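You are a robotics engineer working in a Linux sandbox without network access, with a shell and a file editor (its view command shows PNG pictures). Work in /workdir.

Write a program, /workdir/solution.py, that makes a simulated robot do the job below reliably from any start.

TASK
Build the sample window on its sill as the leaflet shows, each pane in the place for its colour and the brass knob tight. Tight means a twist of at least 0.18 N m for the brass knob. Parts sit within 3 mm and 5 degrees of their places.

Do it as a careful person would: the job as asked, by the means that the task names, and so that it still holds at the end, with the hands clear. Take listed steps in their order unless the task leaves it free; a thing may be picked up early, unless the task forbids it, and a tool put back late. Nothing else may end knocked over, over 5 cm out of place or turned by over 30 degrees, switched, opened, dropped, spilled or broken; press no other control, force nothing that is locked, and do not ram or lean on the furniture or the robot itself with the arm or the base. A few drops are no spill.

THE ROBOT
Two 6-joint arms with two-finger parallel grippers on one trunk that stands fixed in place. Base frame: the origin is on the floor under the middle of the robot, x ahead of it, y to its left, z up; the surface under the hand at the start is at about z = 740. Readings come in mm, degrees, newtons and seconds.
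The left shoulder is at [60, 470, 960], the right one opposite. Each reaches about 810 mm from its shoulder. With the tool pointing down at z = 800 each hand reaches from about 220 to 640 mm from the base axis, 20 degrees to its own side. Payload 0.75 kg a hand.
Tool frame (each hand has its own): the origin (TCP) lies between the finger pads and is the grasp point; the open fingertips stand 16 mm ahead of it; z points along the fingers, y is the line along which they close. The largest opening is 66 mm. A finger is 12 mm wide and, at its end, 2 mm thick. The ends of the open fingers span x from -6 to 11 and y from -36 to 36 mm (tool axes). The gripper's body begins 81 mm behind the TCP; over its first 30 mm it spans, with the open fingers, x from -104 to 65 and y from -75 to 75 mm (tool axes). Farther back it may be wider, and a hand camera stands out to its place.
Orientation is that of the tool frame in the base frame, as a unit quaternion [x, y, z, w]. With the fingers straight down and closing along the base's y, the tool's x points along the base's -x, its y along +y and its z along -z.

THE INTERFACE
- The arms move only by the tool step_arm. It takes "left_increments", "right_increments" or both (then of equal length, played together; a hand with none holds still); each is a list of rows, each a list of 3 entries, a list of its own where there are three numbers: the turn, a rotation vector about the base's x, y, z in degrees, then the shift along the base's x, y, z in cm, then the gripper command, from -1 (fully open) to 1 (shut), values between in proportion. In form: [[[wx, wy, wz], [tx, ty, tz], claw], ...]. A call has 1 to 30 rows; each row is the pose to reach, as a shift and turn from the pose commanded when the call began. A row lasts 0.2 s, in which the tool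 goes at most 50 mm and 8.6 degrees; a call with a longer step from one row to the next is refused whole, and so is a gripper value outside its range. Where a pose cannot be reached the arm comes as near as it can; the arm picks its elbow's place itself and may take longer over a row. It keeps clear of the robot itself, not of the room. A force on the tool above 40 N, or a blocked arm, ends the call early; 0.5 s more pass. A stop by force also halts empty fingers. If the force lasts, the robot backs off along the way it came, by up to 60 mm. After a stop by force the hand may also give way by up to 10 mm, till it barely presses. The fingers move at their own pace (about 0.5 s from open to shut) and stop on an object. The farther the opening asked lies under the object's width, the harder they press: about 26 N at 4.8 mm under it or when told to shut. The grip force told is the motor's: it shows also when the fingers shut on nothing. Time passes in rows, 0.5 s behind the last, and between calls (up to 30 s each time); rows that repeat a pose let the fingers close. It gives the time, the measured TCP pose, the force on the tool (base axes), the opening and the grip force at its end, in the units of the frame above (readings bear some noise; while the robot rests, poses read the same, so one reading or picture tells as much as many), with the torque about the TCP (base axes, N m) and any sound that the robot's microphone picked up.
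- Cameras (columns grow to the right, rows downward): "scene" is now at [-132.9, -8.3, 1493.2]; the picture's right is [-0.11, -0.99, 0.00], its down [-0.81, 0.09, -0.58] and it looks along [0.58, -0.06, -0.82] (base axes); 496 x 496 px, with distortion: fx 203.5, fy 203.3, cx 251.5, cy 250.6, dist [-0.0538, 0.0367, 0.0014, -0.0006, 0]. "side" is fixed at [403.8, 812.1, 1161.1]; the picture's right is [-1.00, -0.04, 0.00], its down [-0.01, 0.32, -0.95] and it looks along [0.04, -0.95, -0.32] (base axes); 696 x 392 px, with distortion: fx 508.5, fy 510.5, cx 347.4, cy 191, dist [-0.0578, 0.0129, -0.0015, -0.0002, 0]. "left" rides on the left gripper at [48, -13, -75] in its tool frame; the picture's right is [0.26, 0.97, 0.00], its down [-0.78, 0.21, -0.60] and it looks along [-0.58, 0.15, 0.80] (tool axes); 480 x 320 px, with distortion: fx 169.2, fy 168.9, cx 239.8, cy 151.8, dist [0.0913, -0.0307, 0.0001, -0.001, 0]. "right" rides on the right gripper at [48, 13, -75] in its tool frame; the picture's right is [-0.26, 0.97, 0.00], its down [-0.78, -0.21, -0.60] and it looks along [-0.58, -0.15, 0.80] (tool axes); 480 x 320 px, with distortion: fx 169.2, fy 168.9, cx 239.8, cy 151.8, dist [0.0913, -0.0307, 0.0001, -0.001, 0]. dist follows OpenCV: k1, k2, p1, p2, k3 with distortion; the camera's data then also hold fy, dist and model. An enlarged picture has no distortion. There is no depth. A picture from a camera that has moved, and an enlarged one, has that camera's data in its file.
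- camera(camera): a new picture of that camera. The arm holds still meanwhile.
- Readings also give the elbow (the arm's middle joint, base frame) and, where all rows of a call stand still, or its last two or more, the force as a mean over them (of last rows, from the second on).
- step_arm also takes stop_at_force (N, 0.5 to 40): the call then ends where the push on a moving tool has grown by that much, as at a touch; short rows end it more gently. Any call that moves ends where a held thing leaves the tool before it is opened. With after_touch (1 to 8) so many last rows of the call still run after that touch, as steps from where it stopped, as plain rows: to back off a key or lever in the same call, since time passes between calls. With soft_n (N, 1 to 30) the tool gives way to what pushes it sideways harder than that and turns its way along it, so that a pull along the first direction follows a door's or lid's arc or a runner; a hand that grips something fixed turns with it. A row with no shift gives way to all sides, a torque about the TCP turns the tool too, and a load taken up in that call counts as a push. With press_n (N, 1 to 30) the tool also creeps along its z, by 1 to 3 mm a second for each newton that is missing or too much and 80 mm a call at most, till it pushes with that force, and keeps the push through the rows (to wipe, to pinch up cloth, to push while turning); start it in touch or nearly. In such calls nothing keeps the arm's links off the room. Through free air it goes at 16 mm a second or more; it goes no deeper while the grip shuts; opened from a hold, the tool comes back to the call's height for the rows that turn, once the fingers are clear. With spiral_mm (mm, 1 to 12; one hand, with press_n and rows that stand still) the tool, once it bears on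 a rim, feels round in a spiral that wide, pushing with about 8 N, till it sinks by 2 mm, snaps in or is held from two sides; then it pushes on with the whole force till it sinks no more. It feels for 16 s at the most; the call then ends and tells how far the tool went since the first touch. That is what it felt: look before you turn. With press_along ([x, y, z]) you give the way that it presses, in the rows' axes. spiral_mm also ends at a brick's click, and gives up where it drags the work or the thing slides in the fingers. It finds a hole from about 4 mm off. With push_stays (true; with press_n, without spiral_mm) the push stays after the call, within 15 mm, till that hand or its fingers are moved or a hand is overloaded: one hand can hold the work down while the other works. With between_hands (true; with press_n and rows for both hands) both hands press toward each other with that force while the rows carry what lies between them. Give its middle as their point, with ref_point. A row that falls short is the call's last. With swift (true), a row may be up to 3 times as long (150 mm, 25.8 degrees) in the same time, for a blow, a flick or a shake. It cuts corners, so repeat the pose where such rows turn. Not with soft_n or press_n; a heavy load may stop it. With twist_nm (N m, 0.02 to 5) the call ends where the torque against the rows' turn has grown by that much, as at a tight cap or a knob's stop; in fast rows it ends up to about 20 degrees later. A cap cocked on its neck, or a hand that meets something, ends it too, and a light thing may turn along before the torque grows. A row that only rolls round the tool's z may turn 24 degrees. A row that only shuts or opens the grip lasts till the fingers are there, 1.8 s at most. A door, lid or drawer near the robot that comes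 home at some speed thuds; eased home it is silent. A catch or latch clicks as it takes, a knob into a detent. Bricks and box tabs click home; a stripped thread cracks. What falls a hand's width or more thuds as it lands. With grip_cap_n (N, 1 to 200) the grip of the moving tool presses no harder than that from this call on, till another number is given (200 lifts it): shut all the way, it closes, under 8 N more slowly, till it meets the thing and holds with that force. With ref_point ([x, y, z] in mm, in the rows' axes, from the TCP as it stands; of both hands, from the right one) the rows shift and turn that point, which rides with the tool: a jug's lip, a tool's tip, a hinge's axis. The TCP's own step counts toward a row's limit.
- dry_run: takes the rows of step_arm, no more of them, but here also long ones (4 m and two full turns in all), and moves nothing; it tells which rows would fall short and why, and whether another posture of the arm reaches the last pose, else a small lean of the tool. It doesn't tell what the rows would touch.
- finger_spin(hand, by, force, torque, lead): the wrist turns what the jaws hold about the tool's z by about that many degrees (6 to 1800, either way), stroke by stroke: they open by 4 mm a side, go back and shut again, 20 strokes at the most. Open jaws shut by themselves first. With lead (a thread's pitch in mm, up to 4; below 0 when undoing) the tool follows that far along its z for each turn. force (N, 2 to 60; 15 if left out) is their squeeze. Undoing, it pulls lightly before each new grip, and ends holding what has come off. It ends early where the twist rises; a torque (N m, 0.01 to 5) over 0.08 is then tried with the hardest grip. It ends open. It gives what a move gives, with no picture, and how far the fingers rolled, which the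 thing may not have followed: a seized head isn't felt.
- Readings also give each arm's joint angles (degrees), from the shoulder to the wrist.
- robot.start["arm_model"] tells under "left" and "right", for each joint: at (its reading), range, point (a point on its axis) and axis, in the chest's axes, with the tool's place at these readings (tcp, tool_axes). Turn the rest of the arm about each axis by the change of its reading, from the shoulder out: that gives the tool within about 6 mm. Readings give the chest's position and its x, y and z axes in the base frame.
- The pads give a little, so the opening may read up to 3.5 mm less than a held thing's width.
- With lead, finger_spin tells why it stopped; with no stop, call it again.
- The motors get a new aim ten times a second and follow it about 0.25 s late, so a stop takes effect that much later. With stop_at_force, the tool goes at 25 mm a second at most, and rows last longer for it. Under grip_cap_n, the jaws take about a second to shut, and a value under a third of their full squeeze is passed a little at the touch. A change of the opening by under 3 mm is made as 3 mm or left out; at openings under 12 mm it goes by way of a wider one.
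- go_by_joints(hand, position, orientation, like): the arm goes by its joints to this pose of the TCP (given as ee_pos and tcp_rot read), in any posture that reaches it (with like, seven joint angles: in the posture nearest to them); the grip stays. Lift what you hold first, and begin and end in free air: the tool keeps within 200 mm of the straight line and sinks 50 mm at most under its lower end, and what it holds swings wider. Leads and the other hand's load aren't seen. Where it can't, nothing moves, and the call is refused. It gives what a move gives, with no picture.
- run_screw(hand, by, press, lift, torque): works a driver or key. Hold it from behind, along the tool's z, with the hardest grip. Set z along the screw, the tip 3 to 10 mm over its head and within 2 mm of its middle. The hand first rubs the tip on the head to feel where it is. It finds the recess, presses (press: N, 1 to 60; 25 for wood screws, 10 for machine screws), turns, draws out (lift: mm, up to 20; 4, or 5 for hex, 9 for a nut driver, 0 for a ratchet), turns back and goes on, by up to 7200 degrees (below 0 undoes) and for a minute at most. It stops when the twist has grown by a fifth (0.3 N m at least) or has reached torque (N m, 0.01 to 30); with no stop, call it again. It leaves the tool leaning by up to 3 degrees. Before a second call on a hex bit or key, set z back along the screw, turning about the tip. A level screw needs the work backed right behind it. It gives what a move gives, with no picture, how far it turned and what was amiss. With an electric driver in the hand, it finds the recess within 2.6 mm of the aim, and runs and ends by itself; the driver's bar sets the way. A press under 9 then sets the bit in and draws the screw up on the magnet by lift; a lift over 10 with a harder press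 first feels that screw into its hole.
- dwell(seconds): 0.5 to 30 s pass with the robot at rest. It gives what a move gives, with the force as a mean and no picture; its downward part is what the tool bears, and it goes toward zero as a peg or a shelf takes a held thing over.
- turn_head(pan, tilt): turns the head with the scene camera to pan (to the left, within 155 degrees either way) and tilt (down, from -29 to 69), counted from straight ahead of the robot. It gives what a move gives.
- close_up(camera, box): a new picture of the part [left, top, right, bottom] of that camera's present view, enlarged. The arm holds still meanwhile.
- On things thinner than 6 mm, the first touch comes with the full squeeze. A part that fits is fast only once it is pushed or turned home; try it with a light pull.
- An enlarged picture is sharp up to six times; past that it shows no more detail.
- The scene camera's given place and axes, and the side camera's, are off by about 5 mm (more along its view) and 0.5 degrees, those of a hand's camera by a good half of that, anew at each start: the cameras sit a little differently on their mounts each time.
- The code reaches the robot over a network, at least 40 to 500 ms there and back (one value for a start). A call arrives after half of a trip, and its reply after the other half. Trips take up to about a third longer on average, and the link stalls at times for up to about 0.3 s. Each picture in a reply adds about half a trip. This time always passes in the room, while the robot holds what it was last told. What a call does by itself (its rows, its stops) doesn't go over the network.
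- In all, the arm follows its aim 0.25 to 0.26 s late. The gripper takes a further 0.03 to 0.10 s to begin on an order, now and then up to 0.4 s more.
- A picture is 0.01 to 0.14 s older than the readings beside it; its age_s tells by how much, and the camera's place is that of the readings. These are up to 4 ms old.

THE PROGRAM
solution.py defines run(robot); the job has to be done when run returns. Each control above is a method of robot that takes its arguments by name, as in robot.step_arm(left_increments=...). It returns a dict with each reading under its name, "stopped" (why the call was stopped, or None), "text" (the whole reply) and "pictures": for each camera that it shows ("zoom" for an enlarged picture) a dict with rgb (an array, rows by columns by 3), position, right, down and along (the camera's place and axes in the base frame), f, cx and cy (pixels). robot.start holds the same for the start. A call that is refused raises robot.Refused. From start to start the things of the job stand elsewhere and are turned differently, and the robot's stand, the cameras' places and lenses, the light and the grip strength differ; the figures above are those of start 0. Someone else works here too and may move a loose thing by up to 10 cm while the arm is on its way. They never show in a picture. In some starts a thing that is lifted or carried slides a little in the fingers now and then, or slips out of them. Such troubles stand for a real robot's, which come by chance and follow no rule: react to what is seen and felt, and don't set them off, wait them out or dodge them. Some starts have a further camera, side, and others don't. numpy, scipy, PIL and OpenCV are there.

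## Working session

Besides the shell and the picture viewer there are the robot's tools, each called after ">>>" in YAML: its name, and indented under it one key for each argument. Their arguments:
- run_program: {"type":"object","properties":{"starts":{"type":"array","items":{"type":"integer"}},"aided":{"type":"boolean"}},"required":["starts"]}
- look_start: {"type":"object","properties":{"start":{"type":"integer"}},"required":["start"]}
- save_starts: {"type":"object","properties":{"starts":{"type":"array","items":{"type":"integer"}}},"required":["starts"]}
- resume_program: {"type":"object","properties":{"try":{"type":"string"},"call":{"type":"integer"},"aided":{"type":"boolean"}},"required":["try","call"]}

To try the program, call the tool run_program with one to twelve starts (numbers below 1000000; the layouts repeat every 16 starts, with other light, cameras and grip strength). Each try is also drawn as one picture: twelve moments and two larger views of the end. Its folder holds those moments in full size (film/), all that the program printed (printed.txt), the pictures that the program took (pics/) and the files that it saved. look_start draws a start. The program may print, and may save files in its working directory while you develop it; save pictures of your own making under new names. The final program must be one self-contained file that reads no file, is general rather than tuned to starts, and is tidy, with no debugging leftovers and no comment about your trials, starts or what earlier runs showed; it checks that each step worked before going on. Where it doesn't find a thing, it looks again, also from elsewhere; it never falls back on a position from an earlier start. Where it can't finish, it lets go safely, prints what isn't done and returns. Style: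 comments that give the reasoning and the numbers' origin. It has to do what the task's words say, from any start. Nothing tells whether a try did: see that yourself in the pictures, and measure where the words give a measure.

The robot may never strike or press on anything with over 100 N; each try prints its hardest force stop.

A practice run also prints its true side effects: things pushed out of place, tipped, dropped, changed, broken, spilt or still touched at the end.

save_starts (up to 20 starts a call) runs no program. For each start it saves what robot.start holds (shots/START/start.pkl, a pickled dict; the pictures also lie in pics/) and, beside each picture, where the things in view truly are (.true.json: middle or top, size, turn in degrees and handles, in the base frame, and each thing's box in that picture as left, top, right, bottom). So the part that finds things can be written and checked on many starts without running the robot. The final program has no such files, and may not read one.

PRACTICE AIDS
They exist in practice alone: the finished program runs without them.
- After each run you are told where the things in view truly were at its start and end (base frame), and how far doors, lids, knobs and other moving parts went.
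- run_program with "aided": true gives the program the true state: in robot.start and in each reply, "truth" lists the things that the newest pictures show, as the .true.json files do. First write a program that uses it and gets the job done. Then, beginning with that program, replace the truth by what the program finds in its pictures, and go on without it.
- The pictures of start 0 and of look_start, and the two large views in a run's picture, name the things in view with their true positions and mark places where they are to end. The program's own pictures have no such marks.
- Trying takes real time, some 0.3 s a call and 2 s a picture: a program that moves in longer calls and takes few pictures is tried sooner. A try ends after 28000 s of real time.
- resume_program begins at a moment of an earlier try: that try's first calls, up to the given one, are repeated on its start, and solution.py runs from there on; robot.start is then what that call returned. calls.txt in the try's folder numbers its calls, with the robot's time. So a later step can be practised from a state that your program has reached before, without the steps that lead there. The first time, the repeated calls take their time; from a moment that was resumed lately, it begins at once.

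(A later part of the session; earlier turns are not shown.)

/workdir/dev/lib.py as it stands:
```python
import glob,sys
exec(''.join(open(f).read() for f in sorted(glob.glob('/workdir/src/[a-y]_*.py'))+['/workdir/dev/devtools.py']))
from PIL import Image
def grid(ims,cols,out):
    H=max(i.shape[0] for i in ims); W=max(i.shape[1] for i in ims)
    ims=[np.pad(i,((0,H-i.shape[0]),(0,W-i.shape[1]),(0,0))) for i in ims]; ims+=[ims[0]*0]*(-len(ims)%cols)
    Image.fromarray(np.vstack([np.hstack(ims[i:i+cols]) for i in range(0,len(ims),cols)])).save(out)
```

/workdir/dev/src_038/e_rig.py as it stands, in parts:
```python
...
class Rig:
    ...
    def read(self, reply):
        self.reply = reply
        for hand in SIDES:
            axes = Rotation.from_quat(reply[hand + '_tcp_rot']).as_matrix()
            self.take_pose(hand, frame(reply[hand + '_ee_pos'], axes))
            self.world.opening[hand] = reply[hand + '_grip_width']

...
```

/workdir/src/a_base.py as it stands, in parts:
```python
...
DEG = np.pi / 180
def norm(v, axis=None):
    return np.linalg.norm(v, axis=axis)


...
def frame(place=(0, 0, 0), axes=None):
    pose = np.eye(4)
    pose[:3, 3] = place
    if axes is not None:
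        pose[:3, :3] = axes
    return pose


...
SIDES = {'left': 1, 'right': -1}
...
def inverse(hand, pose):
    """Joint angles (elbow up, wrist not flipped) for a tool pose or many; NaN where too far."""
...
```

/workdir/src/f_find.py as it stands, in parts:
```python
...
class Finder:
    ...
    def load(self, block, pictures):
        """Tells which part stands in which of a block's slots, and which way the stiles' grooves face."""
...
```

```bash
cd /workdir; sed -n 278,400p src/h_job.py; tail -30 src/h_job.py | head -5; cat src/z_run.py
```

```text
            return
        while not (route := self.planner.rest(name, self.planner.room())):
            if not self.loosen_up(name):
                raise Setback(f'there is no spot to lay the {name} on')
        self.park(OTHER[hand])
        self.lay_down(hand, name, route[3][1])

    def draw_near(self, block):
        """Pulls a block nearer if a part in it is out of reach. False if there was nothing to do."""
        world, plan = self.world, self.planner.pull(block)
        if not plan and (blocked := self.planner.pull(block, *LOOSE)):
            for name in LOOSE:
                if world.carrier.get(name, 'lost') is None:
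                    self.fetch(name, blocked[-1])
            plan = self.planner.pull(block)
        if plan:
            name, hand, grip, shift, _ = plan
            print('pull', block, shift)  # dbg
            self.origins.setdefault(block, world.pose(block))
            self.park(OTHER[hand])
            self.clasp(hand, name, grip)
            self.shove(hand, block, shift)
            self.release(hand)
            self.absorb(self.watch(hand, block), (block, SLID))
            print('   pulled', gap(self.origins[block], world.pose(block)) / spread(1, 1))  # dbg
        return bool(plan)

    def shove(self, hand, block, shift):
        """Slides a block over the table; the soft arm lags, so a second stroke makes up for that."""
        world = self.world
        start = world.pose(hand)
        self.rig.slide(hand, frame(shift) @ start, 2.5, False)
        lag = (shift - (world.pose(hand) - start)[:3, 3]) * (1, 1, 0)
        self.rig.slide(hand, frame(shift + lag * min(1, 10 / norm(lag))) @ start, 2.5, False, frame(shift) @ start)
        world.relative[block] = frame((world.pose(hand) - start)[:3, 3] * (1, 1, 0)) @ world.relative[block]
        world.loosen(block, spread((4, 4, 0), (0, 0, 4)))

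    def push_back(self, block):
        """Returns a block to within 25 mm of where it stood."""
        rig, world = self.rig, self.world
        for _ in range(3):
            shift = (self.origins[block] - world.pose(block))[:3, 3] * (1, 1, 0)
            plan = self.planner.push(block, shift) if norm(shift) > 25 else None
            print('push', shift, plan is not None)  # dbg
            if plan is None:
                return
            hand, tool = plan[0], inv(world.pose(block)) @ plan[1]
            self.park(OTHER[hand])
            rig.grip(hand, FULL_OPENING, 3)
            ahead = frame(-NEAR * unit(shift))
            self.go(hand, backed(ahead @ world.pose(block) @ tool, BACK))
            self.absorb(self.watch(hand, block), (block, SLID))
            rig.reach(hand, ahead @ world.pose(block) @ tool, [(0, 0, TIP)], 3)
            rig.slide(hand, world.pose(block) @ tool, 2.5, False)
            self.shove(hand, block, shift)
            rig.slide(hand, backed(frame(-5 * unit(shift)) @ world.pose(hand), BACK), 4)
            self.absorb(self.watch(hand, block), (block, SLID))

    def drag(self, name):
        """Slides a fallen pane a stretch toward the table's edge. False if there is no way on."""
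        rig, world = self.rig, self.world
        if not world.brink:
            self.park('right')
            self.finder.brink(rig.shots(('scene', world.table.corners.min(0) + (100, 0, 20), 110)))
        track = self.planner.track(name, seats_for(world.pose('sill'), name, *place_of(name)))
        if track is None or norm(gap(track[0], track[-1]) / spread(3, 5)) < 1:
            return False
        lane = sum((part_boxes(name).at(raised(pose, 5)) for pose in track[2:]), Boxes.of([]))
        for part in LOOSE:
            if world.carrier.get(part, 'lost') is None and self.planner.things([part]).clearance(lane) < 1:
                self.fetch(part, lane)
        plan = self.planner.press(name, track)
        print('drag', name, np.array([p[:2, 3] for p in track[::3] + track[-1:]]).astype(int).tolist(), plan and (desc(plan[0], Grip(plan[1][0], 0), np.eye(4)), len(plan[1]), len(track)))  # dbg
        if plan is None:
            return False
        hand, tools = plan
        self.park(OTHER[hand])
        rig.grip(hand, SPLAY, 3)
        self.go(hand, raised(tools[0], BACK))
        if not self.finder.stayed(name, self.watch(hand, name)):
            raise Setback(f'the {name} is not where it was')
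        rig.reach(hand, raised(tools[0], 6), [(0, 0, TIP)], 3)
        rig.slide(hand, raised(tools[0], -PRESS), 2, False)
        print('   pressed', (world.pose(hand) - tools[0])[:3, 3], rig.reply[hand + '_contact_force'])  # dbg
        rig.glide(hand, [world.readings_for(hand, raised(between(a, b, share), -PRESS))
                         for a, b in zip(tools, tools[1:]) for share in (.25, .5, .75, 1)], False)
        lag = (tools[-1] - world.pose(hand))[:3, 3] * (1, 1, 0)
        print('   dragged', (world.pose(hand) - tools[-1])[:3, 3], rig.reply[hand + '_contact_force'])  # dbg
        end = raised(tools[-1], -PRESS)
        rig.slide(hand, frame(lag * min(1, 6 / norm(lag))) @ end, 2, False, end)
        print('   made up', (world.pose(hand) - tools[-1])[:3, 3], rig.reply[hand + '_contact_force'])  # dbg
        rig.slide(hand, raised(world.pose(hand), BACK), 5, False)
        goal = track[len(tools) - 1]
        self.finder.stand(name, goal)
        self.recover(name, self.watch(hand, name) + self.tiles())
        if 'after_drag' in globals(): after_drag(self, name, goal)  # dbg
        if name not in world.carrier:
            raise Setback(f'the {name} is not to be found')
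        if norm((world.pose(name) - goal)[:2, 3]) > 10 + norm((goal - track[0])[:2, 3]) / 2:
            self.planner.tried.append((hand, tools[0]))
            raise Setback(f'the {name} does not slide')
        return True

    # ------------------------------------------------------------ building

    def seat(self, hand, name, seat):
        """Lines a held part up over its guides, sinks it as far as the hand can follow, and lets go."""
        rig, world = self.rig, self.world

        def tool(height):
            return raised(world.pose('sill') @ seat.relative, height) @ inv(world.relative[name])

        def off():
            """The leading points against the mouths of their guides, in the sill's axes."""
            return (apply(inv(world.pose('sill')) @ world.pose(name), seat.leading)
                    - apply(raised(seat.relative, seat.entry), seat.leading))

        def look(slip=.2):
            mouths = apply(raised(world.pose('sill') @ seat.relative, seat.entry), seat.leading)
            pictures = rig.shots(('scene', apply(world.pose('sill'), corners_of('sill'))), ('scene', mouths, 50),
                                 (hand,), (hand, mouths, 25))
            share = self.follow(hand, pictures, slip, ('sill', SLID / 2))
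            print('      seen %.2f' % share, off().ravel(), 'tilt', gap(world.pose('sill') @ seat.relative, world.pose(name))[3:] / DEG, 'hand', gap(inv(held), inv(world.relative[name])) / spread(1, 1), rig.reply[hand + '_contact_force'])  # dbg
        """(needed, step, its arguments); the job goes on after a step that only makes it easier."""
        yield True, self.wake
        for name in LOOSE:
            yield False, self.fetch, name
        for block in LOADS:
def run(robot):
    job = Job(robot)
    for needed, *step in job.steps():
        try:
            job.attempt(*step)
        except Setback as setback:
            if needed:
                print(f'Stopped, because {setback}.')
                break
    job.clear_up()
    faults = job.undone()
    print(f'Not done: {"; ".join(faults)}.' if faults else 'The window is built and the knob is tight.')
```

```bash
cd /workdir; cat src/e_rig.py; cat dev/t_pane.py
```

```text
# ---------------------------------------------------------------- moving and looking

# Each joint stops this far short of its aim (dry friction), and gravity holds it this far off;
# both were read from slow sweeps. The sag is learnt further from every free move.
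FRICTION = np.radians([.17, 1.25, .38, .22, .3, .1])
SAG = np.radians([0, -1.4, -.4, 0, 0, 0])
# Every row that moves lands off by chance, by this much (standard deviation of repeated moves).
SCATTER = spread(.4, .1)
FULL_OPENING = 66


class Setback(Exception):
    """A step did not work out; the job looks again and takes it anew."""


def between(a, b, share):
    """The pose that share of the way from a to b."""
    return a @ nudge(gap(a, b) * share)


class Rig:
    """The robot's controls, in terms of true poses."""

    def __init__(self, robot):
        self.robot, self.world = robot, World()
        self.aim, self.sag = {}, {hand: SAG.copy() for hand in SIDES}
        self.claw, self.bite = dict.fromkeys(SIDES, -1.), dict.fromkeys(SIDES, 0)
        self.lenses = robot.start['pictures']
        self.read(robot.start)
        for hand in SIDES:
            self.aim[hand] = self.world.joints[hand]
            self.world.mount[hand] = inv(forward(hand, self.aim[hand])) @ camera_pose(self.lenses[hand])
        self.world.scene_camera = camera_pose(self.lenses['scene'])

    def read(self, reply):
        self.reply = reply
        for hand in SIDES:
            axes = Rotation.from_quat(reply[hand + '_tcp_rot']).as_matrix()
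            self.take_pose(hand, frame(reply[hand + '_ee_pos'], axes))
            self.world.opening[hand] = reply[hand + '_grip_width']

    def take_pose(self, hand, pose):
        q = inverse(hand, pose)
        if not np.isnan(q).any():
            self.world.moved(hand, q)

    def play(self, hand, aims):
        """Sends joint aims as rows. False if the robot cut them short."""
        # A call takes 30 rows of up to 50 mm and 8.6 degrees each.
        steps = [self.aim[hand]]
        for aim in aims:
            step = gap(forward(hand, steps[-1]), forward(hand, aim))
            count = int(max(norm(step[:3]) / 45, norm(step[3:]) / (7.5 * DEG))) + 1
            steps += list(np.linspace(steps[-1], aim, count + 1)[1:])
        for first in range(1, len(steps), 30):
            start, rows = forward(hand, self.aim[hand]), []
            for aim in steps[first:first + 30]:
                pose = forward(hand, aim)
                swing = Rotation.from_matrix(pose[:3, :3] @ start[:3, :3].T).as_rotvec(degrees=True)
                rows.append([swing.tolist(), ((pose - start)[:3, 3] / 10).tolist(), self.claw[hand]])
            self.read(self.robot.step_arm(**{hand + '_increments': rows}))
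            self.aim[hand] = aim
            cut = self.reply['stopped'] or any(s in self.reply['text'] for s in ('now the measured', 'out of reach'))
            if cut:
                # Rows count from the commanded pose, which a cut leaves unknown; so it is set anew.
                self.aim[hand] = self.world.joints[hand] + self.sag[hand]
                with contextlib.suppress(self.robot.Refused):
                    self.jump(hand, forward(hand, self.aim[hand]))
            # The thinnest part is 5 mm, so fingers that close by half of that have lost theirs.
            for side in SIDES:
                name = self.world.held(side)
                if name and self.claw[side] == 1 and self.world.opening[side] < self.bite[side] - 2.5:
                    self.world.forget(name)
                    raise Setback(f'the {name} slipped out of the {side} hand')
            if cut:
                return False
        return True

    def leads(self, hand, path):
        """The aims for a path of joint readings, each ahead by its friction, and that friction's sign."""
        aims, last, drive = [], self.world.joints[hand], np.zeros(6)
        for q in path:
            drive = np.clip(drive + (q - last) / (.08 * DEG), -1, 1)
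            aims.append(q + self.sag[hand] + FRICTION * drive)
            last = q
        return aims, drive

    def glide(self, hand, path, free=True):
        """Follows joint readings and ends with no joint strained. free: nothing is touched on the way."""
        aims, drive = self.leads(hand, path)
        done = self.play(hand, aims + aims[-1:] * 2 + [path[-1] + self.sag[hand]])
        if done and free:
            self.sag[hand] += .5 * (np.abs(drive) > .9) * np.clip(path[-1] - self.world.joints[hand], -DEG, DEG)
        return done

    def travel(self, hand, corners):
        """Goes through joint readings at up to 30 mm and 6 degrees a row, easing in and out."""
        path = []
        for a, b in zip([self.world.joints[hand]] + corners, corners):
            poses = [forward(hand, q) for q in np.linspace(a, b, 9)]
            steps = np.array([gap(p, q) for p, q in zip(poses, poses[1:])])
            count = int(8 * max(norm(steps[:, :3], 1).max() / 30, norm(steps[:, 3:], 1).max() / (6 * DEG))) + 2
            t = np.arange(1, count + 1) / count
            path += list(a + (b - a) * (t - np.sin(2 * np.pi * t) / (4 * np.pi))[:, None])
        if not self.glide(hand, path):
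            raise Setback(f'the {hand} arm was stopped on its way')

    def slide(self, hand, target, step=8, free=True, start=None):
        """Moves the tool along a straight line to a true pose, step mm a row."""
        start = self.world.pose(hand) if start is None else start
        way = gap(start, target)
        count = int(max(norm(way[:3]) / step, norm(way[3:]) / (step * .4 * DEG))) + 1
        path = [self.world.readings_for(hand, between(start, target, k / count)) for k in range(1, count + 1)]
        if min(map(joint_room, path)) < -2 * DEG:
            raise Setback(f'the {hand} arm cannot reach there')
        return self.glide(hand, path, free)

    def reach(self, hand, target, points, tolerance, step=5):
        """Slides to a pose, and corrects until points of the tool are within tolerance of theirs."""
        for attempt in range(8):
            if not self.slide(hand, target, step):
                break
            miss = apply(self.world.pose(hand), points) - apply(target, points)
            if norm(miss * (1, 1, .6), 1).max() < tolerance * (1 + attempt / 8):
                return
        raise Setback(f'the {hand} hand does not get to its place')

    def swoop(self, hand, target, trim, tips):
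        """Rises, then comes down on a pose so that every joint slides in the last row.

        A row's scatter is a few tenths of a mm only if all joints follow it; with some of them
        stuck it grows to 2 mm. trim: what earlier swoops fell short by. Gives this one's share.
        """
        q, pose = self.world.readings_for(hand, target), target
        scatter = norm([self.world.readings_for(hand, pose @ nudge(d)) - q for d in np.diag(SCATTER)], 0)
        down = q - self.world.readings_for(hand, raised(pose, 1))
        way = np.where(down + scatter * (0, .1, .1, 0, 0, 0) > 0, 1, -1)
        for height in range(4, 20):
            stroke = way * np.maximum(4 * scatter, np.abs(down) * height)
            if (apply(forward(hand, q - stroke), tips) - apply(forward(hand, q), tips))[:, 2].min() > 3:
                break
        aim, slack = q + self.sag[hand] + FRICTION * way + trim, 2 * FRICTION * way
        top = aim - slack - 1.6 * stroke
        self.play(hand, [top, top, top + slack * (0, .5, 0, 0, 0, 0), top + slack * (.5, .9, .5, .5, .5, .5),
                         aim - stroke, aim, aim])
        self.feel(hand)
        return q - self.world.joints[hand]

    def dip(self, hand, depth):
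        """One row straight down from a swoop's end, whose joints have no slack left to take up."""
        q = self.world.joints[hand]
        aim = self.aim[hand] + self.world.readings_for(hand, raised(self.world.pose(hand), -depth)) - q
        self.play(hand, [aim, aim])

    def grip(self, hand, opening, rows=4):
        """Sets the fingers' opening (0: shut with full force), and notes what it comes to."""
        self.claw[hand], self.bite[hand] = float(np.clip(1 - 2 * opening / FULL_OPENING, -1, 1)), 0
        self.play(hand, [self.aim[hand]] * rows)
        self.bite[hand] = self.world.opening[hand]

    def twist(self, hand, point):
        """The torque (N m) on the tool about the upright through a point, from the last reply."""
        lever = (self.world.pose(hand)[:3, 3] - point) / 1000
        return self.reply[hand + '_moment'][2] + np.cross(lever, self.reply[hand + '_contact_force'])[2]

    def jump(self, hand, pose):
        """Goes by joints to a pose as read; after that the commanded pose is known exactly."""
        q, sign = inverse(hand, pose), -SIDES[hand]
        like = np.insert(np.degrees(q) * [sign, 1, 1, sign, 1, sign], 2, 0)
        self.read(self.robot.go_by_joints(hand=hand, position=pose[:3, 3].tolist(), like=like.tolist(),
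                                          orientation=Rotation.from_matrix(pose[:3, :3]).as_quat().tolist()))
        self.aim[hand] = q

    def pixels(self, camera, points):
        """Where points fall in the camera's own, distorted picture, and which of them it shows."""
        lens = self.lenses[camera]
        seen = apply(inv(self.world.camera(camera)[0]), points)
        flat = seen[:, :2] / np.maximum(seen[:, 2:], 1)
        r2 = np.minimum((flat ** 2).sum(1, keepdims=True), 2.5)
        k1, k2 = lens.get('dist', (0, 0))[:2]
        pixels = flat * (1 + k1 * r2 + k2 * r2 ** 2) * lens['f'] + [lens['cx'], lens['cy']]
        return pixels, (seen[:, 2] > 10) & (pixels > 0).all(1) & (pixels < lens['rgb'].shape[1::-1]).all(1)

    def shoot(self, camera, points=None, margin=0):
        """A close-up of some points and margin mm round them (None if out of view), or of all."""
        size = np.array(self.lenses[camera]['rgb'].shape[1::-1])
        low, high = np.zeros(2), size
        if points is not None:
            shifts = np.vstack([np.zeros(3), np.eye(3), -np.eye(3)]) * margin
            pixels, shown = self.pixels(camera, (np.reshape(points, (-1, 1, 3)) + shifts).reshape(-1, 3))
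            if not shown.any():
                return None
            low, high = pixels[shown].min(0), pixels[shown].max(0)
        span = size * np.clip(((high - low) / size).max(), 1 / 6, 1)  # sharp up to six times
        corner = np.clip((low + high - span) / 2, 0, size - span)
        reply = self.robot.close_up(camera=camera, box=np.round(np.r_[corner, corner + span]).astype(int).tolist())
        picture = dict(reply['pictures']['zoom'], camera=camera)
        if camera in SIDES:
            self.take_pose(camera, camera_pose(picture) @ inv(self.world.mount[camera]))
        return dict(picture, joints=dict(self.world.joints), opening=dict(self.world.opening))

    def feel(self, hand):
        """Reads the hand's pose from a picture, which gives it with less noise than a move does."""
        self.shoot(hand)

    def shots(self, *views):
        """Close-ups, each given as shoot's arguments."""
        return [picture for picture in (self.shoot(*view) for view in views) if picture]


import traceback
TN={'frosted pane':'frosted','bronze pane':'bronze','tinted pane':'blue','solar pane':'green'}
def truth(name):
    return [(t['centre'], t['yaw'], t.get('tilt')) for t in TAP[0].camera(camera='scene').get('truth', []) if TN.get(t['name']) == name]
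def lie(p): return p[:3, 3], 'yaw %.0f' % (np.arctan2(p[1, 0], p[0, 0]) / DEG % 180), 'flat %.3f' % abs(p[2, 1])
def after_drag(job, name, goal):
    print('AFTER goal', *lie(goal), 'seen', name in job.world.carrier and lie(job.world.pose(name)), 'TRUE', truth(name))
    save_state(job, TAP[0], 'd%d' % TAP[0].n)
PANE = {1: 'frosted', 5: 'bronze', 8: 'blue', 13: 'frosted', 14: 'green', 7: 'bronze', 0: 'green', 12: 'frosted', 6: 'blue', 9: 'green', 4: 'blue', 15: 'frosted', 2: 'green', 3: 'frosted', 10: 'blue', 11: 'bronze'}
WHICH = [None]
_recover = Job.recover
def recover(self, name, pictures):
    t = truth(name)
    if not USE_TRUTH or not t or not (t[0][2] or 0) > 85: return _recover(self, name, pictures)
    self.finder.stand(name, at(*t[0][0][:2], TABLE, t[0][1]) @ lying(name, turn('x', np.pi / 2))); self.world.fallen.add(name)
    pictures = pictures + self.rig.shots(*[(c, apply(self.world.pose(name), corners_of(name)), 20) for c in ('scene', *SIDES)])
    print('RECOVER look', len(LOOKS), t); self.world.absorb(pictures)
Job.recover = recover
_stayed = Finder.stayed
def stayed(self, name, pictures):
    if USE_TRUTH and name == WHICH[0] and name in self.world.fallen:
        self.world.absorb(pictures); return True
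    return _stayed(self, name, pictures)
Finder.stayed = stayed
USE_TRUTH = False
def run(robot):
    tap = Tap(robot); TAP[0] = tap; name = WHICH[0] = STATE and pickle.loads(__import__('zlib').decompress(__import__('base64').b64decode(STATE)))['job']['which'] or PANE[which_layout(robot.start['truth'])]; x, z = place_of(name)
    try:
        if STATE: job = load_state(tap, STATE)
        else:
            job = Job(tap); job.at = 0; job.which = name; job.attempt(job.wake)
        world, rig = job.world, job.rig
        def right():
            for _ in range(12):
                route = job.planner.route(name, seats_for(world.pose('sill'), name, x, z))
                if not route:
                    if not job.loosen_up(name): raise Setback('no route')
                    continue
                _, hand, grip, (act, *how) = route
                print('ROUTE', name, desc(hand, grip, world.pose(name)), act)
                job.park(OTHER[hand])
                if world.carrier[name] != hand: job.take(hand, name, grip)
                if act == 'seat' or name not in world.fallen: return
                print('TAKEN', lie(world.pose(name)), truth(name))
                (job.hand_over if act == 'pass' else job.lay_down)(hand, name, *how)
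            raise Setback('too many')
        if not STATE:
            lay = which_layout(robot.start['truth']); rng = np.random.default_rng(lay)
            def first():
                picks = job.planner.picks(name, world.pose(name), job.planner.room(name))
                if not picks: job.draw_near('pane block'); raise Setback('again')
                job.park(OTHER[picks[0][1]]); job.take(picks[0][1], name, picks[0][2])
            job.attempt(first)
            hand = world.carrier[name]; front = world.table.corners[:, 0].min()
            seat = seats_for(world.pose('sill'), name, x, z); a = world.pose(name); b = min((s.hover for s in seat), key=lambda h: norm(gap(a, h)[3:]))
            for k in range(200):
                pose = frame(rng.normal(size=3) * (25, 25, 10) + (-25, 0, 0)) @ between(a, b, rng.uniform(.25, .75)) @ turn('x', rng.normal() * .3); tool = pose @ inv(world.relative[name])
                if job.planner.strain(hand, [tool]) is not None and job.planner.loaded(hand).at(tool).clearance(job.planner.room()) > 15 and job.planner.path(hand, tool):
                    job.go(hand, tool); break
            print('DROP', k, lie(world.pose(name)))
            rig.grip(hand, 40, 5); world.forget(name)
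            job.back_off(); job.survey()
            print('FOUND', name in world.carrier and lie(world.pose(name)), truth(name))
            save_state(job, tap, 'fallen')
        for tries in range(3):
            try:
                if tries: job.back_off(); job.survey()
                right(); print('RIGHTED', lie(world.pose(name)), truth(name)); break
            except Setback as e: print('Setback', e)
    except Exception: traceback.print_exc(file=__import__('sys').stdout)
    dump(tap); print('\n' * 3000)
```

```bash
cd /workdir; cat dev/dragtest.py; cat dev/ed.py; ls runs/041_start147 runs/041_start153; cat src/a_base.py | sed -n 60,156p
```

```text
exec(open('/workdir/dev/lib.py').read()); exec(open('/workdir/dev/layouts.py').read()); exec(open('/workdir/dev/plantest.py').read().split('\n')[1]) if 0 else None
def setup(k):
    w=World(); from_layout(w,k)
    st=pickle.load(open('/workdir/runs/037_start81/state_01.pkl','rb'))['world']; w.mount=st['mount']; w.scene_camera=st['scene_camera']
    for h in SIDES: w.moved(h,inverse(h,PARKED[h])); w.opening[h]=66
    S=w.pose('sill')
    for n,x in (('mullion',0),('near stile',-PITCH),('far stile',PITCH)): w.put(n,'sill',seats_for(S,n,x,0)[0].relative,spread(1,1))
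    lo=w.table.corners.min(0); w.brink=(lo[0]-12 if lo[0]>250 else 165,lo[1]); return w
rng=np.random.default_rng(int(sys.argv[1]))
for k in map(int,sys.argv[2:]):
    w=setup(k); P=Planner(w); name='frosted'
    a,b=w.pose(name)[:2,3],w.pose('sill')[:2,3]
    for _ in range(999):
        p=a+(b-a)*rng.uniform(0,1.1)+rng.normal(size=2)*60+(-40,0); pose=frame((*p,TABLE))@lying(name,turn('z',rng.uniform(0,3.14))@turn('x',np.pi/2))
        if part_boxes(name).at(raised(pose,2)).clearance(P.room(name),1)>=1 and p[0]>w.table.corners[:,0].min()+20: break
    w.put(name,None,pose,spread(1,1)); w.fallen.add(name); print('layout',k,'pane at',p, 'edge',w.brink)
    for it in range(8):
        t=time.time(); r=P.route(name,seats_for(w.pose('sill'),name,LEFT_BAY,LOWER_PANE))
        if r: print('  route',desc(r[1],r[2],w.pose(name)),r[3][0],'%.1f'%r[0],'path',P.path(r[1],backed(w.pose(name)@r[2].pose,BACK)) is not None,'%.0fs'%(time.time()-t)); break
        tr=P.track(name,seats_for(w.pose('sill'),name,LEFT_BAY,LOWER_PANE)); t1=time.time()
        if not tr: print('  NO TRACK'); break
        lane=sum((part_boxes(name).at(raised(q,5)) for q in tr[2:]),Boxes.of([]))
        pl=P.press(name,tr); print('  track',np.array([q[:2,3] for q in tr[::5]+tr[-1:]]).astype(int).tolist(),{n:int(c) for n in w.load_of(None) if n!=name and (c:=P.things([n]).clearance(lane))<1},pl and (desc(pl[0],Grip(pl[1][0],0),np.eye(4)),len(pl[1]),len(tr),P.path(pl[0],raised(pl[1][0],BACK)) is not None),'%.0fs %.0fs'%(t1-t,time.time()-t1))
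        if not pl: break
        w.relative[name]=tr[len(pl[1])-1]
        if len(pl[1])==len(tr): w.moved(pl[0],w.readings_for(pl[0],raised(pl[1][-1],BACK)))
def edit(path, *pairs):
    path='/workdir/src/'+path if '/' not in path else path
    s=open(path).read()
    for a,b in pairs:
        if isinstance(a,tuple):
            i=s.index(a[0]); j=s.index(a[1],i) if a[1] else len(s); s=s[:i]+b+s[j:]
        else:
            assert s.count(a)==1,(path,a,s.count(a)); s=s.replace(a,b)
    open(path,'w').write(s)
runs/041_start147:
calls.txt
film
film.png
log.pkl
look000.jpg
look001.jpg
look002.jpg
look003.jpg
look004.jpg
look005.jpg
look006.jpg
look007.jpg
look008.jpg
look009.jpg
look010.jpg
look011.jpg
look012.jpg
look013.jpg
look014.jpg
look015.jpg
look016.jpg
look017.jpg
look018.jpg
look019.jpg
look020.jpg
look021.jpg
look022.jpg
look023.jpg
look024.jpg
look025.jpg
look026.jpg
look027.jpg
look028.jpg
look029.jpg
look030.jpg
look031.jpg
look032.jpg
look033.jpg
look034.jpg
look035.jpg
look036.jpg
look037.jpg
look038.jpg
look039.jpg
look040.jpg
look041.jpg
look042.jpg
look043.jpg
look044.jpg
look045.jpg
look046.jpg
look047.jpg
look048.jpg
look049.jpg
look050.jpg
look051.jpg
look052.jpg
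look053.jpg
look054.jpg
look055.jpg
look056.jpg
look057.jpg
look058.jpg
look059.jpg
look060.jpg
look061.jpg
look062.jpg
look063.jpg
look064.jpg
look065.jpg
look066.jpg
look067.jpg
look068.jpg
look069.jpg
look070.jpg
look071.jpg
look072.jpg
look073.jpg
look074.jpg
look075.jpg
look076.jpg
look077.jpg
look078.jpg
look079.jpg
look080.jpg
look081.jpg
look082.jpg
look083.jpg
look084.jpg
look085.jpg
look086.jpg
look087.jpg
look088.jpg
look089.jpg
look090.jpg
look091.jpg
look092.jpg
look093.jpg
look094.jpg
look095.jpg
look096.jpg
look097.jpg
look098.jpg
look099.jpg
look100.jpg
look101.jpg
look102.jpg
look103.jpg
look104.jpg
look105.jpg
look106.jpg
look107.jpg
look108.jpg
look109.jpg
look110.jpg
look111.jpg
look112.jpg
look113.jpg
look114.jpg
look115.jpg
look116.jpg
look117.jpg
look118.jpg
look119.jpg
look120.jpg
look121.jpg
look122.jpg
look123.jpg
look124.jpg
look125.jpg
look126.jpg
look127.jpg
look128.jpg
look129.jpg
look130.jpg
look131.jpg
look132.jpg
look133.jpg
look134.jpg
look135.jpg
look136.jpg
look137.jpg
look138.jpg
looks.pkl
pics
printed.txt
solution.py
state_d105.pkl
state_d128.pkl
state_fallen.pkl

runs/041_start153:
calls.txt
film
film.png
log.pkl
look000.jpg
look001.jpg
look002.jpg
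look003.jpg
look004.jpg
look005.jpg
look006.jpg
look007.jpg
look008.jpg
look009.jpg
look010.jpg
look011.jpg
look012.jpg
look013.jpg
look014.jpg
look015.jpg
look016.jpg
look017.jpg
look018.jpg
look019.jpg
look020.jpg
look021.jpg
look022.jpg
look023.jpg
look024.jpg
look025.jpg
look026.jpg
look027.jpg
look028.jpg
look029.jpg
look030.jpg
look031.jpg
look032.jpg
look033.jpg
look034.jpg
look035.jpg
look036.jpg
look037.jpg
look038.jpg
look039.jpg
look040.jpg
look041.jpg
look042.jpg
look043.jpg
look044.jpg
look045.jpg
look046.jpg
look047.jpg
look048.jpg
look049.jpg
look050.jpg
look051.jpg
look052.jpg
look053.jpg
look054.jpg
look055.jpg
look056.jpg
look057.jpg
look058.jpg
look059.jpg
look060.jpg
look061.jpg
look062.jpg
look063.jpg
look064.jpg
look065.jpg
look066.jpg
look067.jpg
look068.jpg
look069.jpg
look070.jpg
look071.jpg
look072.jpg
look073.jpg
look074.jpg
look075.jpg
look076.jpg
look077.jpg
look078.jpg
look079.jpg
look080.jpg
look081.jpg
look082.jpg
look083.jpg
look084.jpg
look085.jpg
look086.jpg
look087.jpg
look088.jpg
look089.jpg
look090.jpg
looks.pkl
pics
printed.txt
solution.py
state_fallen.pkl
def inv(pose):
    return frame(-pose[:3, :3].T @ pose[:3, 3], pose[:3, :3].T)


def apply(pose, points):
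    return np.asarray(points, float) @ pose[:3, :3].T + pose[:3, 3]


def raised(pose, height):
    return frame((0, 0, height)) @ pose


def backed(pose, distance):
    """The pose drawn back along its own z, which for a tool is along the fingers."""
    return pose @ frame((0, 0, -distance))


def nudge(step):
    """The pose for a shift and a rotation vector."""
    return frame(step[:3], cv2.Rodrigues(np.array(step[3:], float))[0])


def gap(a, b):
    """Shift and rotation vector from pose a to pose b, in a's axes."""
    d = inv(a) @ b
    return np.r_[d[:3, 3], Rotation.from_matrix(d[:3, :3]).as_rotvec()]


def adjoint(pose):
    """Maps a small motion in the pose's own axes to the same motion about the base origin."""
    out = np.zeros((6, 6))
    out[:3, :3] = out[3:, 3:] = pose[:3, :3]
    out[:3, 3:] = np.cross(pose[:3, 3], pose[:3, :3].T).T
    return out


def spread(shift, degrees):
    """Six standard deviations from a shift and an angle, each one number or three."""
    return np.r_[np.ones(3) * shift, np.ones(3) * degrees * DEG]


# ---------------------------------------------------------------- the arms' kinematics

# Link lengths and ranges are those of robot.start["arm_model"], whose third joint is fixed. The
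# elbow's and the wrist's ranges end here 7 or 8 degrees before they are straight.
SIDES = {'left': 1, 'right': -1}
OTHER = {'left': 'right', 'right': 'left'}
UPPER_ARM, FOREARM, HAND = (59.55, 0, 300), 300, 199.74
LOWEST = np.radians([-175, -104, 18, -175, 8, -175])
HIGHEST = np.radians([175, 70, 178, 175, 126, 175])
JOINT_AXES = 'zyyzyz'
JOINT_STEPS = [frame(p) for p in ((0, 0, 0), (0, 0, 0), UPPER_ARM, (0, 0, FOREARM), (0, 0, 0), (0, 0, 0))]
TOOL_STEP = frame((0, 0, HAND))


def shoulder(hand):
    return np.array([60, 470 * SIDES[hand], 960.])


def chain(hand, q):
    """The frames behind each of the six joints, then the tool's."""
    pose, frames = frame(shoulder(hand)), []
    for step, axis, angle in zip(JOINT_STEPS, JOINT_AXES, q):
        pose = pose @ step @ turn(axis, angle)
        frames.append(pose)
    return frames + [pose @ TOOL_STEP]


def forward(hand, q):
    return chain(hand, q)[-1]


def inverse(hand, pose):
    """Joint angles (elbow up, wrist not flipped) for a tool pose or many; NaN where too far."""
    x, y, z = (pose[..., :3, 3] - HAND * pose[..., :3, 2] - shoulder(hand)).T
    upper, skew = norm(UPPER_ARM), np.arctan2(UPPER_ARM[0], UPPER_ARM[2])
    cosine = (x * x + y * y + z * z - upper ** 2 - FOREARM ** 2) / (2 * upper * FOREARM)
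    bend, waist = np.arccos(np.where(np.abs(cosine) <= 1, cosine, np.nan)), np.arctan2(y, x)
    slope = np.arctan2(np.hypot(x, y), z) + bend - np.arctan2(FOREARM * np.sin(bend), upper + FOREARM * cosine)
    # The tool's axes along the base's, then along the forearm's, which slopes that far from upright.
    x, y, z = pose[..., 0, :3].T, pose[..., 1, :3].T, pose[..., 2, :3].T
    x, y = np.cos(waist) * x + np.sin(waist) * y, np.cos(waist) * y - np.sin(waist) * x
    x, z = np.cos(slope) * x - np.sin(slope) * z, np.sin(slope) * x + np.cos(slope) * z
    return np.array([waist, slope - bend - skew, bend + skew, np.arctan2(y[2], x[2]),
                     np.arccos(np.clip(z[2], -1, 1)), np.arctan2(z[1], -z[0])]).T


def joint_room(q):
    """Angle left to the nearest end of a range, the stretched elbow or the straight wrist."""
    return np.nan_to_num(np.minimum(q - LOWEST, HIGHEST - q).min(-1), nan=-1)


def pointing(place, heading, tilt):
    """A tool pose that leans by tilt from straight down toward the heading."""
    return frame(place) @ turn('z', heading) @ turn('y', np.pi - tilt)
```

```bash
cd /workdir; grep -n "#9[0-2]\|^9[0-2]" runs/041_start147/calls.txt | cut -c1-300 | head; cat dev/devtools.py | head -80; python3 - <<'E'
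exec(open('/workdir/dev/lib.py').read())
for f in ('041_start147/state_fallen.pkl','041_start153/state_fallen.pkl'):
    st=pickle.load(open('/workdir/runs/'+f,'rb')); print(st.keys(), st['job'].keys())
E
```

```text
90:90 255.8 s step_arm
91:91 257.6 s step_arm
92:92 258.5 s go_by_joints
# ---- development only
import pickle, copy, time, os
np.set_printoptions(precision=2, suppress=True, linewidth=200)
class Tap:
    def __init__(s, robot):
        s._r = robot; s.start = robot.start; s.Refused = robot.Refused; s.calls = []; s.n = 0
    def __getattr__(s, k):
        f = getattr(s._r, k)
        def call(**a):
            r = f(**a); s.n += 1
            s.calls.append((k, a, {x: v for x, v in r.items() if x != 'pictures'}))
            extra = [x for x in r.get('text', '').split('\n') if x and not x.startswith(('left_', 'right_', 'clock', 'chest', 'head pan', 'left joints allow', 'right joints allow', 'stops so far'))] if k not in ('close_up', 'camera') else []
            if extra or r.get('stopped'): print('   #%d' % s.n, k, r.get('stopped'), extra)
            return r
        return call
LOOKS = []
def overlay(world, p, scale=1):
    cam = world.camera(p['camera'], p['joints'])[0]; sc = world.scene(p)
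    im = cv2.resize(p['rgb'], None, fx=scale, fy=scale, interpolation=cv2.INTER_CUBIC).copy()
    e = visible_edges(p, cam, sc, set(world.carrier) | set(SIDES))
    for u in e['pixel']: cv2.circle(im, tuple(np.round(((u + .5) * scale - .5) * 8).astype(int).tolist()), 6, (255, 0, 0), -1, cv2.LINE_AA, 3)
    return im
_absorb = World.absorb
TAP = [None]
def absorb(self, pictures, names=None):
    before = copy.deepcopy({k: v.corners if k == 'table' else v for k, v in self.__dict__.items()}); t = time.process_time()
    out = _absorb(self, pictures, names)
    t = time.process_time() - t
    if TAP[0] is not None:
        n = len(LOOKS); LOOKS.append(0)
        with open('looks.pkl', 'ab') as f: pickle.dump(dict(before=before, pictures=[dict(p, rgb=cv2.imencode('.png', p['rgb'], [16, 1])[1]) if not p.get('_seen') else p['_seen'] for p in pictures], names=names, call=TAP[0].n, out={k: tuple(v) for k, v in out.items()}), f)
        for k, p in enumerate(pictures): p.setdefault('_seen', (n, k))
        print('  look %d (#%d) %.1fs' % (n, TAP[0].n, t), ' '.join(p['camera'][0] for p in pictures), ', '.join('%s %d %.2f' % (k, *v[:2]) for k, v in sorted(out.items())))
        ims = [overlay(self, p) for p in pictures[:4]]; H = max(i.shape[0] for i in ims)
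        cv2.imwrite('look%03d.jpg' % n, np.hstack([np.pad(i, ((0, H - i.shape[0]), (0, 4), (0, 0))) for i in ims])[..., ::-1], [1, 88])
    return out
World.absorb = absorb
def dump(tap, extra=None):
    pickle.dump(dict(calls=tap.calls, start=tap.start, extra=extra), open('log.pkl', 'wb'))
def at(x, y, z, yaw): return frame((x, y, z)) @ turn('z', yaw * DEG)
def from_truth(world, things):
    kind = {'window mullion': ('mullion', 768), 'frosted pane': ('frosted', 781), 'bronze pane': ('bronze', 781), 'tinted pane': ('blue', 781), 'solar pane': ('green', 781), 'head rail': ('rail', 749), 'brass knob': ('knob', 740), 'post block': ('post block', 768), 'window sill': ('sill', 770), 'pane block': ('pane block', 760)}
    stiles = ['near stile', 'far stile']; bars = ['first bar', 'second bar']
    for t in sorted(things, key=lambda t: t['centre'][0]):
        if t['name'] == 'window stile': n, z = stiles.pop(0), 768
        elif t['name'] == 'glazing bar': n, z = bars.pop(0), 748
        elif t['name'] in kind: n, z = kind[t['name']]
        else: continue
        world.put(n, None, at(*t['centre'][:2], z, t['yaw']), spread((3, 3, .5), (.2, .2, 2)))
def desc(hand,g,pose):
    T=pose@g.pose; c=apply(g.pose,(0,0,PAD))
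    return '%s w%d at(%d,%d) tilt %d az %d cam%s'%(hand[0].upper(),g.width,round(c[0]),round(c[2]),round(np.degrees(np.arccos(np.clip(-T[2,2],-1,1)))),round(np.degrees(np.arctan2(T[1,2],T[0,2]))),'up' if T[2,0]>.05 else 'dn' if T[2,0]<-.05 else '')
def which_layout(truth):
    c={t['name']:t['centre'] for t in truth}
    return min(LAY,key=lambda k:sum(norm(np.array(c[n][:2])-LAY[k][i][:2]) for i,n in enumerate(('window sill','post block','pane block')) if n in c))
def save_state(job, tap, label):
    d = dict(table=job.world.table.corners, seated={k: vars(v) for k, v in job.seats.items()}, world={k: v for k, v in job.world.__dict__.items() if k != 'table'}, rig={k: v for k, v in job.rig.__dict__.items() if k not in ('robot', 'world', 'reply')},
             job={k: v for k, v in job.__dict__.items() if k not in ('robot', 'rig', 'world', 'planner', 'finder', 'seats')}, call=tap.n)
    d['rig']['lenses'] = {c: dict(p, rgb=np.broadcast_to(np.uint8(0), p['rgb'].shape).shape) for c, p in d['rig']['lenses'].items()}
    dump(tap); pickle.dump(d, open('state_%s.pkl' % label.replace(' ', '_'), 'wb')); print('== %s (call %d, %.0f s)' % (label, tap.n, job.rig.reply['clock']))
def load_state(tap, blob):
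    import base64, zlib
    d = pickle.loads(zlib.decompress(base64.b64decode(blob))); job = Job.__new__(Job); rig = Rig.__new__(Rig); w = World(); w.__dict__.update(d['world'])
    rig.__dict__.update(d['rig']); rig.lenses = {c: dict(p, rgb=np.zeros(p['rgb'], np.uint8)) for c, p in rig.lenses.items()}
    rig.robot, rig.world = tap, w; job.__dict__.update(d['job']); job.robot, job.rig, job.world, job.planner = tap, rig, w, Planner(w); job.finder = Finder(w); w.table = Solid(d['table'], 'table'); job.seats = {k: Seat.__new__(Seat) for k in d['seated']}; [vars(job.seats[k]).update(v) for k, v in d['seated'].items()]; tap.n = d['call']
    rig.read(tap.dwell(seconds=.5)); return job

def load_log(d):
    L = pickle.load(open(d + '/log.pkl', 'rb')) if os.path.exists(d + '/log.pkl') else {}
    if 'looks' not in L:
        L['looks'] = looks = []
        with open(d + '/looks.pkl', 'rb') as f:
            while f.peek(1):
                k = pickle.load(f); k['pictures'] = [looks[p[0]]['pictures'][p[1]] if isinstance(p, tuple) else dict(p, rgb=cv2.imdecode(p['rgb'], 1)) for p in k['pictures']]; looks.append(k)
    return L
dict_keys(['table', 'seated', 'world', 'rig', 'job', 'call']) dict_keys(['origins', 'hunches', 'tight', 'at', 'which'])
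dict_keys(['table', 'seated', 'world', 'rig', 'job', 'call']) dict_keys(['origins', 'hunches', 'tight', 'at', 'which'])
```

```bash
cd /workdir; python3 - <<'E'
exec(open('/workdir/dev/lib.py').read())
import glob
# joint angles while dragging in runs 040 and 041
for d in sorted(glob.glob('runs/04[01]_*')):
    try: L=pickle.load(open(d+'/log.pkl','rb'))
    except Exception as e: continue
    claw=1-2*26/66
    out=[]
    for i,(k,a,r) in enumerate(L['calls']):
        if k=='step_arm':
            for h in SIDES:
                rows=a.get(h+'_increments')
                if rows and abs(rows[-1][2]-claw)<1e-6 and r[h+'_ee_pos'][2]<790:
                    q=inverse(h,frame(r[h+'_ee_pos'],Rotation.from_quat(r[h+'_tcp_rot']).as_matrix()))
                    out.append('%d:el%.0f F%.0f'%(i+1,q[2]/DEG,norm(r[h+'_contact_force'])))
    print(d,' '.join(out))
E
```

```text
runs/040_start128 
runs/040_start132 
runs/040_start134 
runs/040_start137 
runs/040_start140 
runs/040_start143 
runs/041_start146 89:el92 F2 90:el93 F2 91:el93 F9 92:el88 F3 93:el89 F4 123:el88 F7 124:el88 F12 125:el87 F10 126:el87 F10 156:el88 F13 157:el87 F16 158:el88 F16 159:el89 F3
runs/041_start147 89:el31 F18 90:el31 F18 91:el30 F23 93:el33 F12 113:el64 F3 114:el63 F12 115:el63 F17 116:el65 F7
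runs/041_start149 190:el104 F5 191:el104 F10 192:el117 F15 193:el125 F12 194:el125 F12 195:el127 F12 213:el125 F3 214:el125 F18 215:el125 F26 216:el117 F26 217:el117 F15 218:el117 F10 236:el129 F5 237:el129 F20 238:el125 F10 239:el126 F10
runs/041_start152 
runs/041_start153 
runs/041_start154 103:el95 F5 104:el95 F9 105:el95 F17 106:el57 F21 107:el73 F18 108:el73 F6 109:el73 F4 127:el71 F15 128:el72 F6 129:el62 F21 130:el90 F15 131:el90 F7 132:el91 F10 151:el88 F4 152:el87 F5 153:el114 F13 154:el138 F10 155:el138 F6 156:el139 F7 174:el124 F7 175:el124 F15 176:el110 F25 177:el110 F14 178:el111 F7
runs/041_start155 155:el79 F3 156:el79 F12 175:el63 F15 176:el63 F15 177:el103 F17 178:el126 F14 179:el126 F1 180:el127 F4 210:el107 F4 211:el108 F14 212:el123 F13 213:el118 F30 214:el118 F19 215:el119 F11 233:el130 F7 234:el130 F6 235:el130 F4 236:el130 F19 237:el116 F14 238:el117 F8
runs/041_start157 145:el60 F3 146:el60 F8 161:el56 F12 162:el56 F2 163:el68 F19 164:el76 F19 165:el76 F7 166:el76 F12 184:el54 F1 185:el53 F13 186:el76 F17 187:el110 F13 188:el110 F4 189:el111 F8 207:el101 F3 208:el101 F11 209:el126 F10 210:el124 F25 211:el124 F15 212:el126 F7 230:el133 F6 231:el133 F17 232:el129 F15 233:el130 F7
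```

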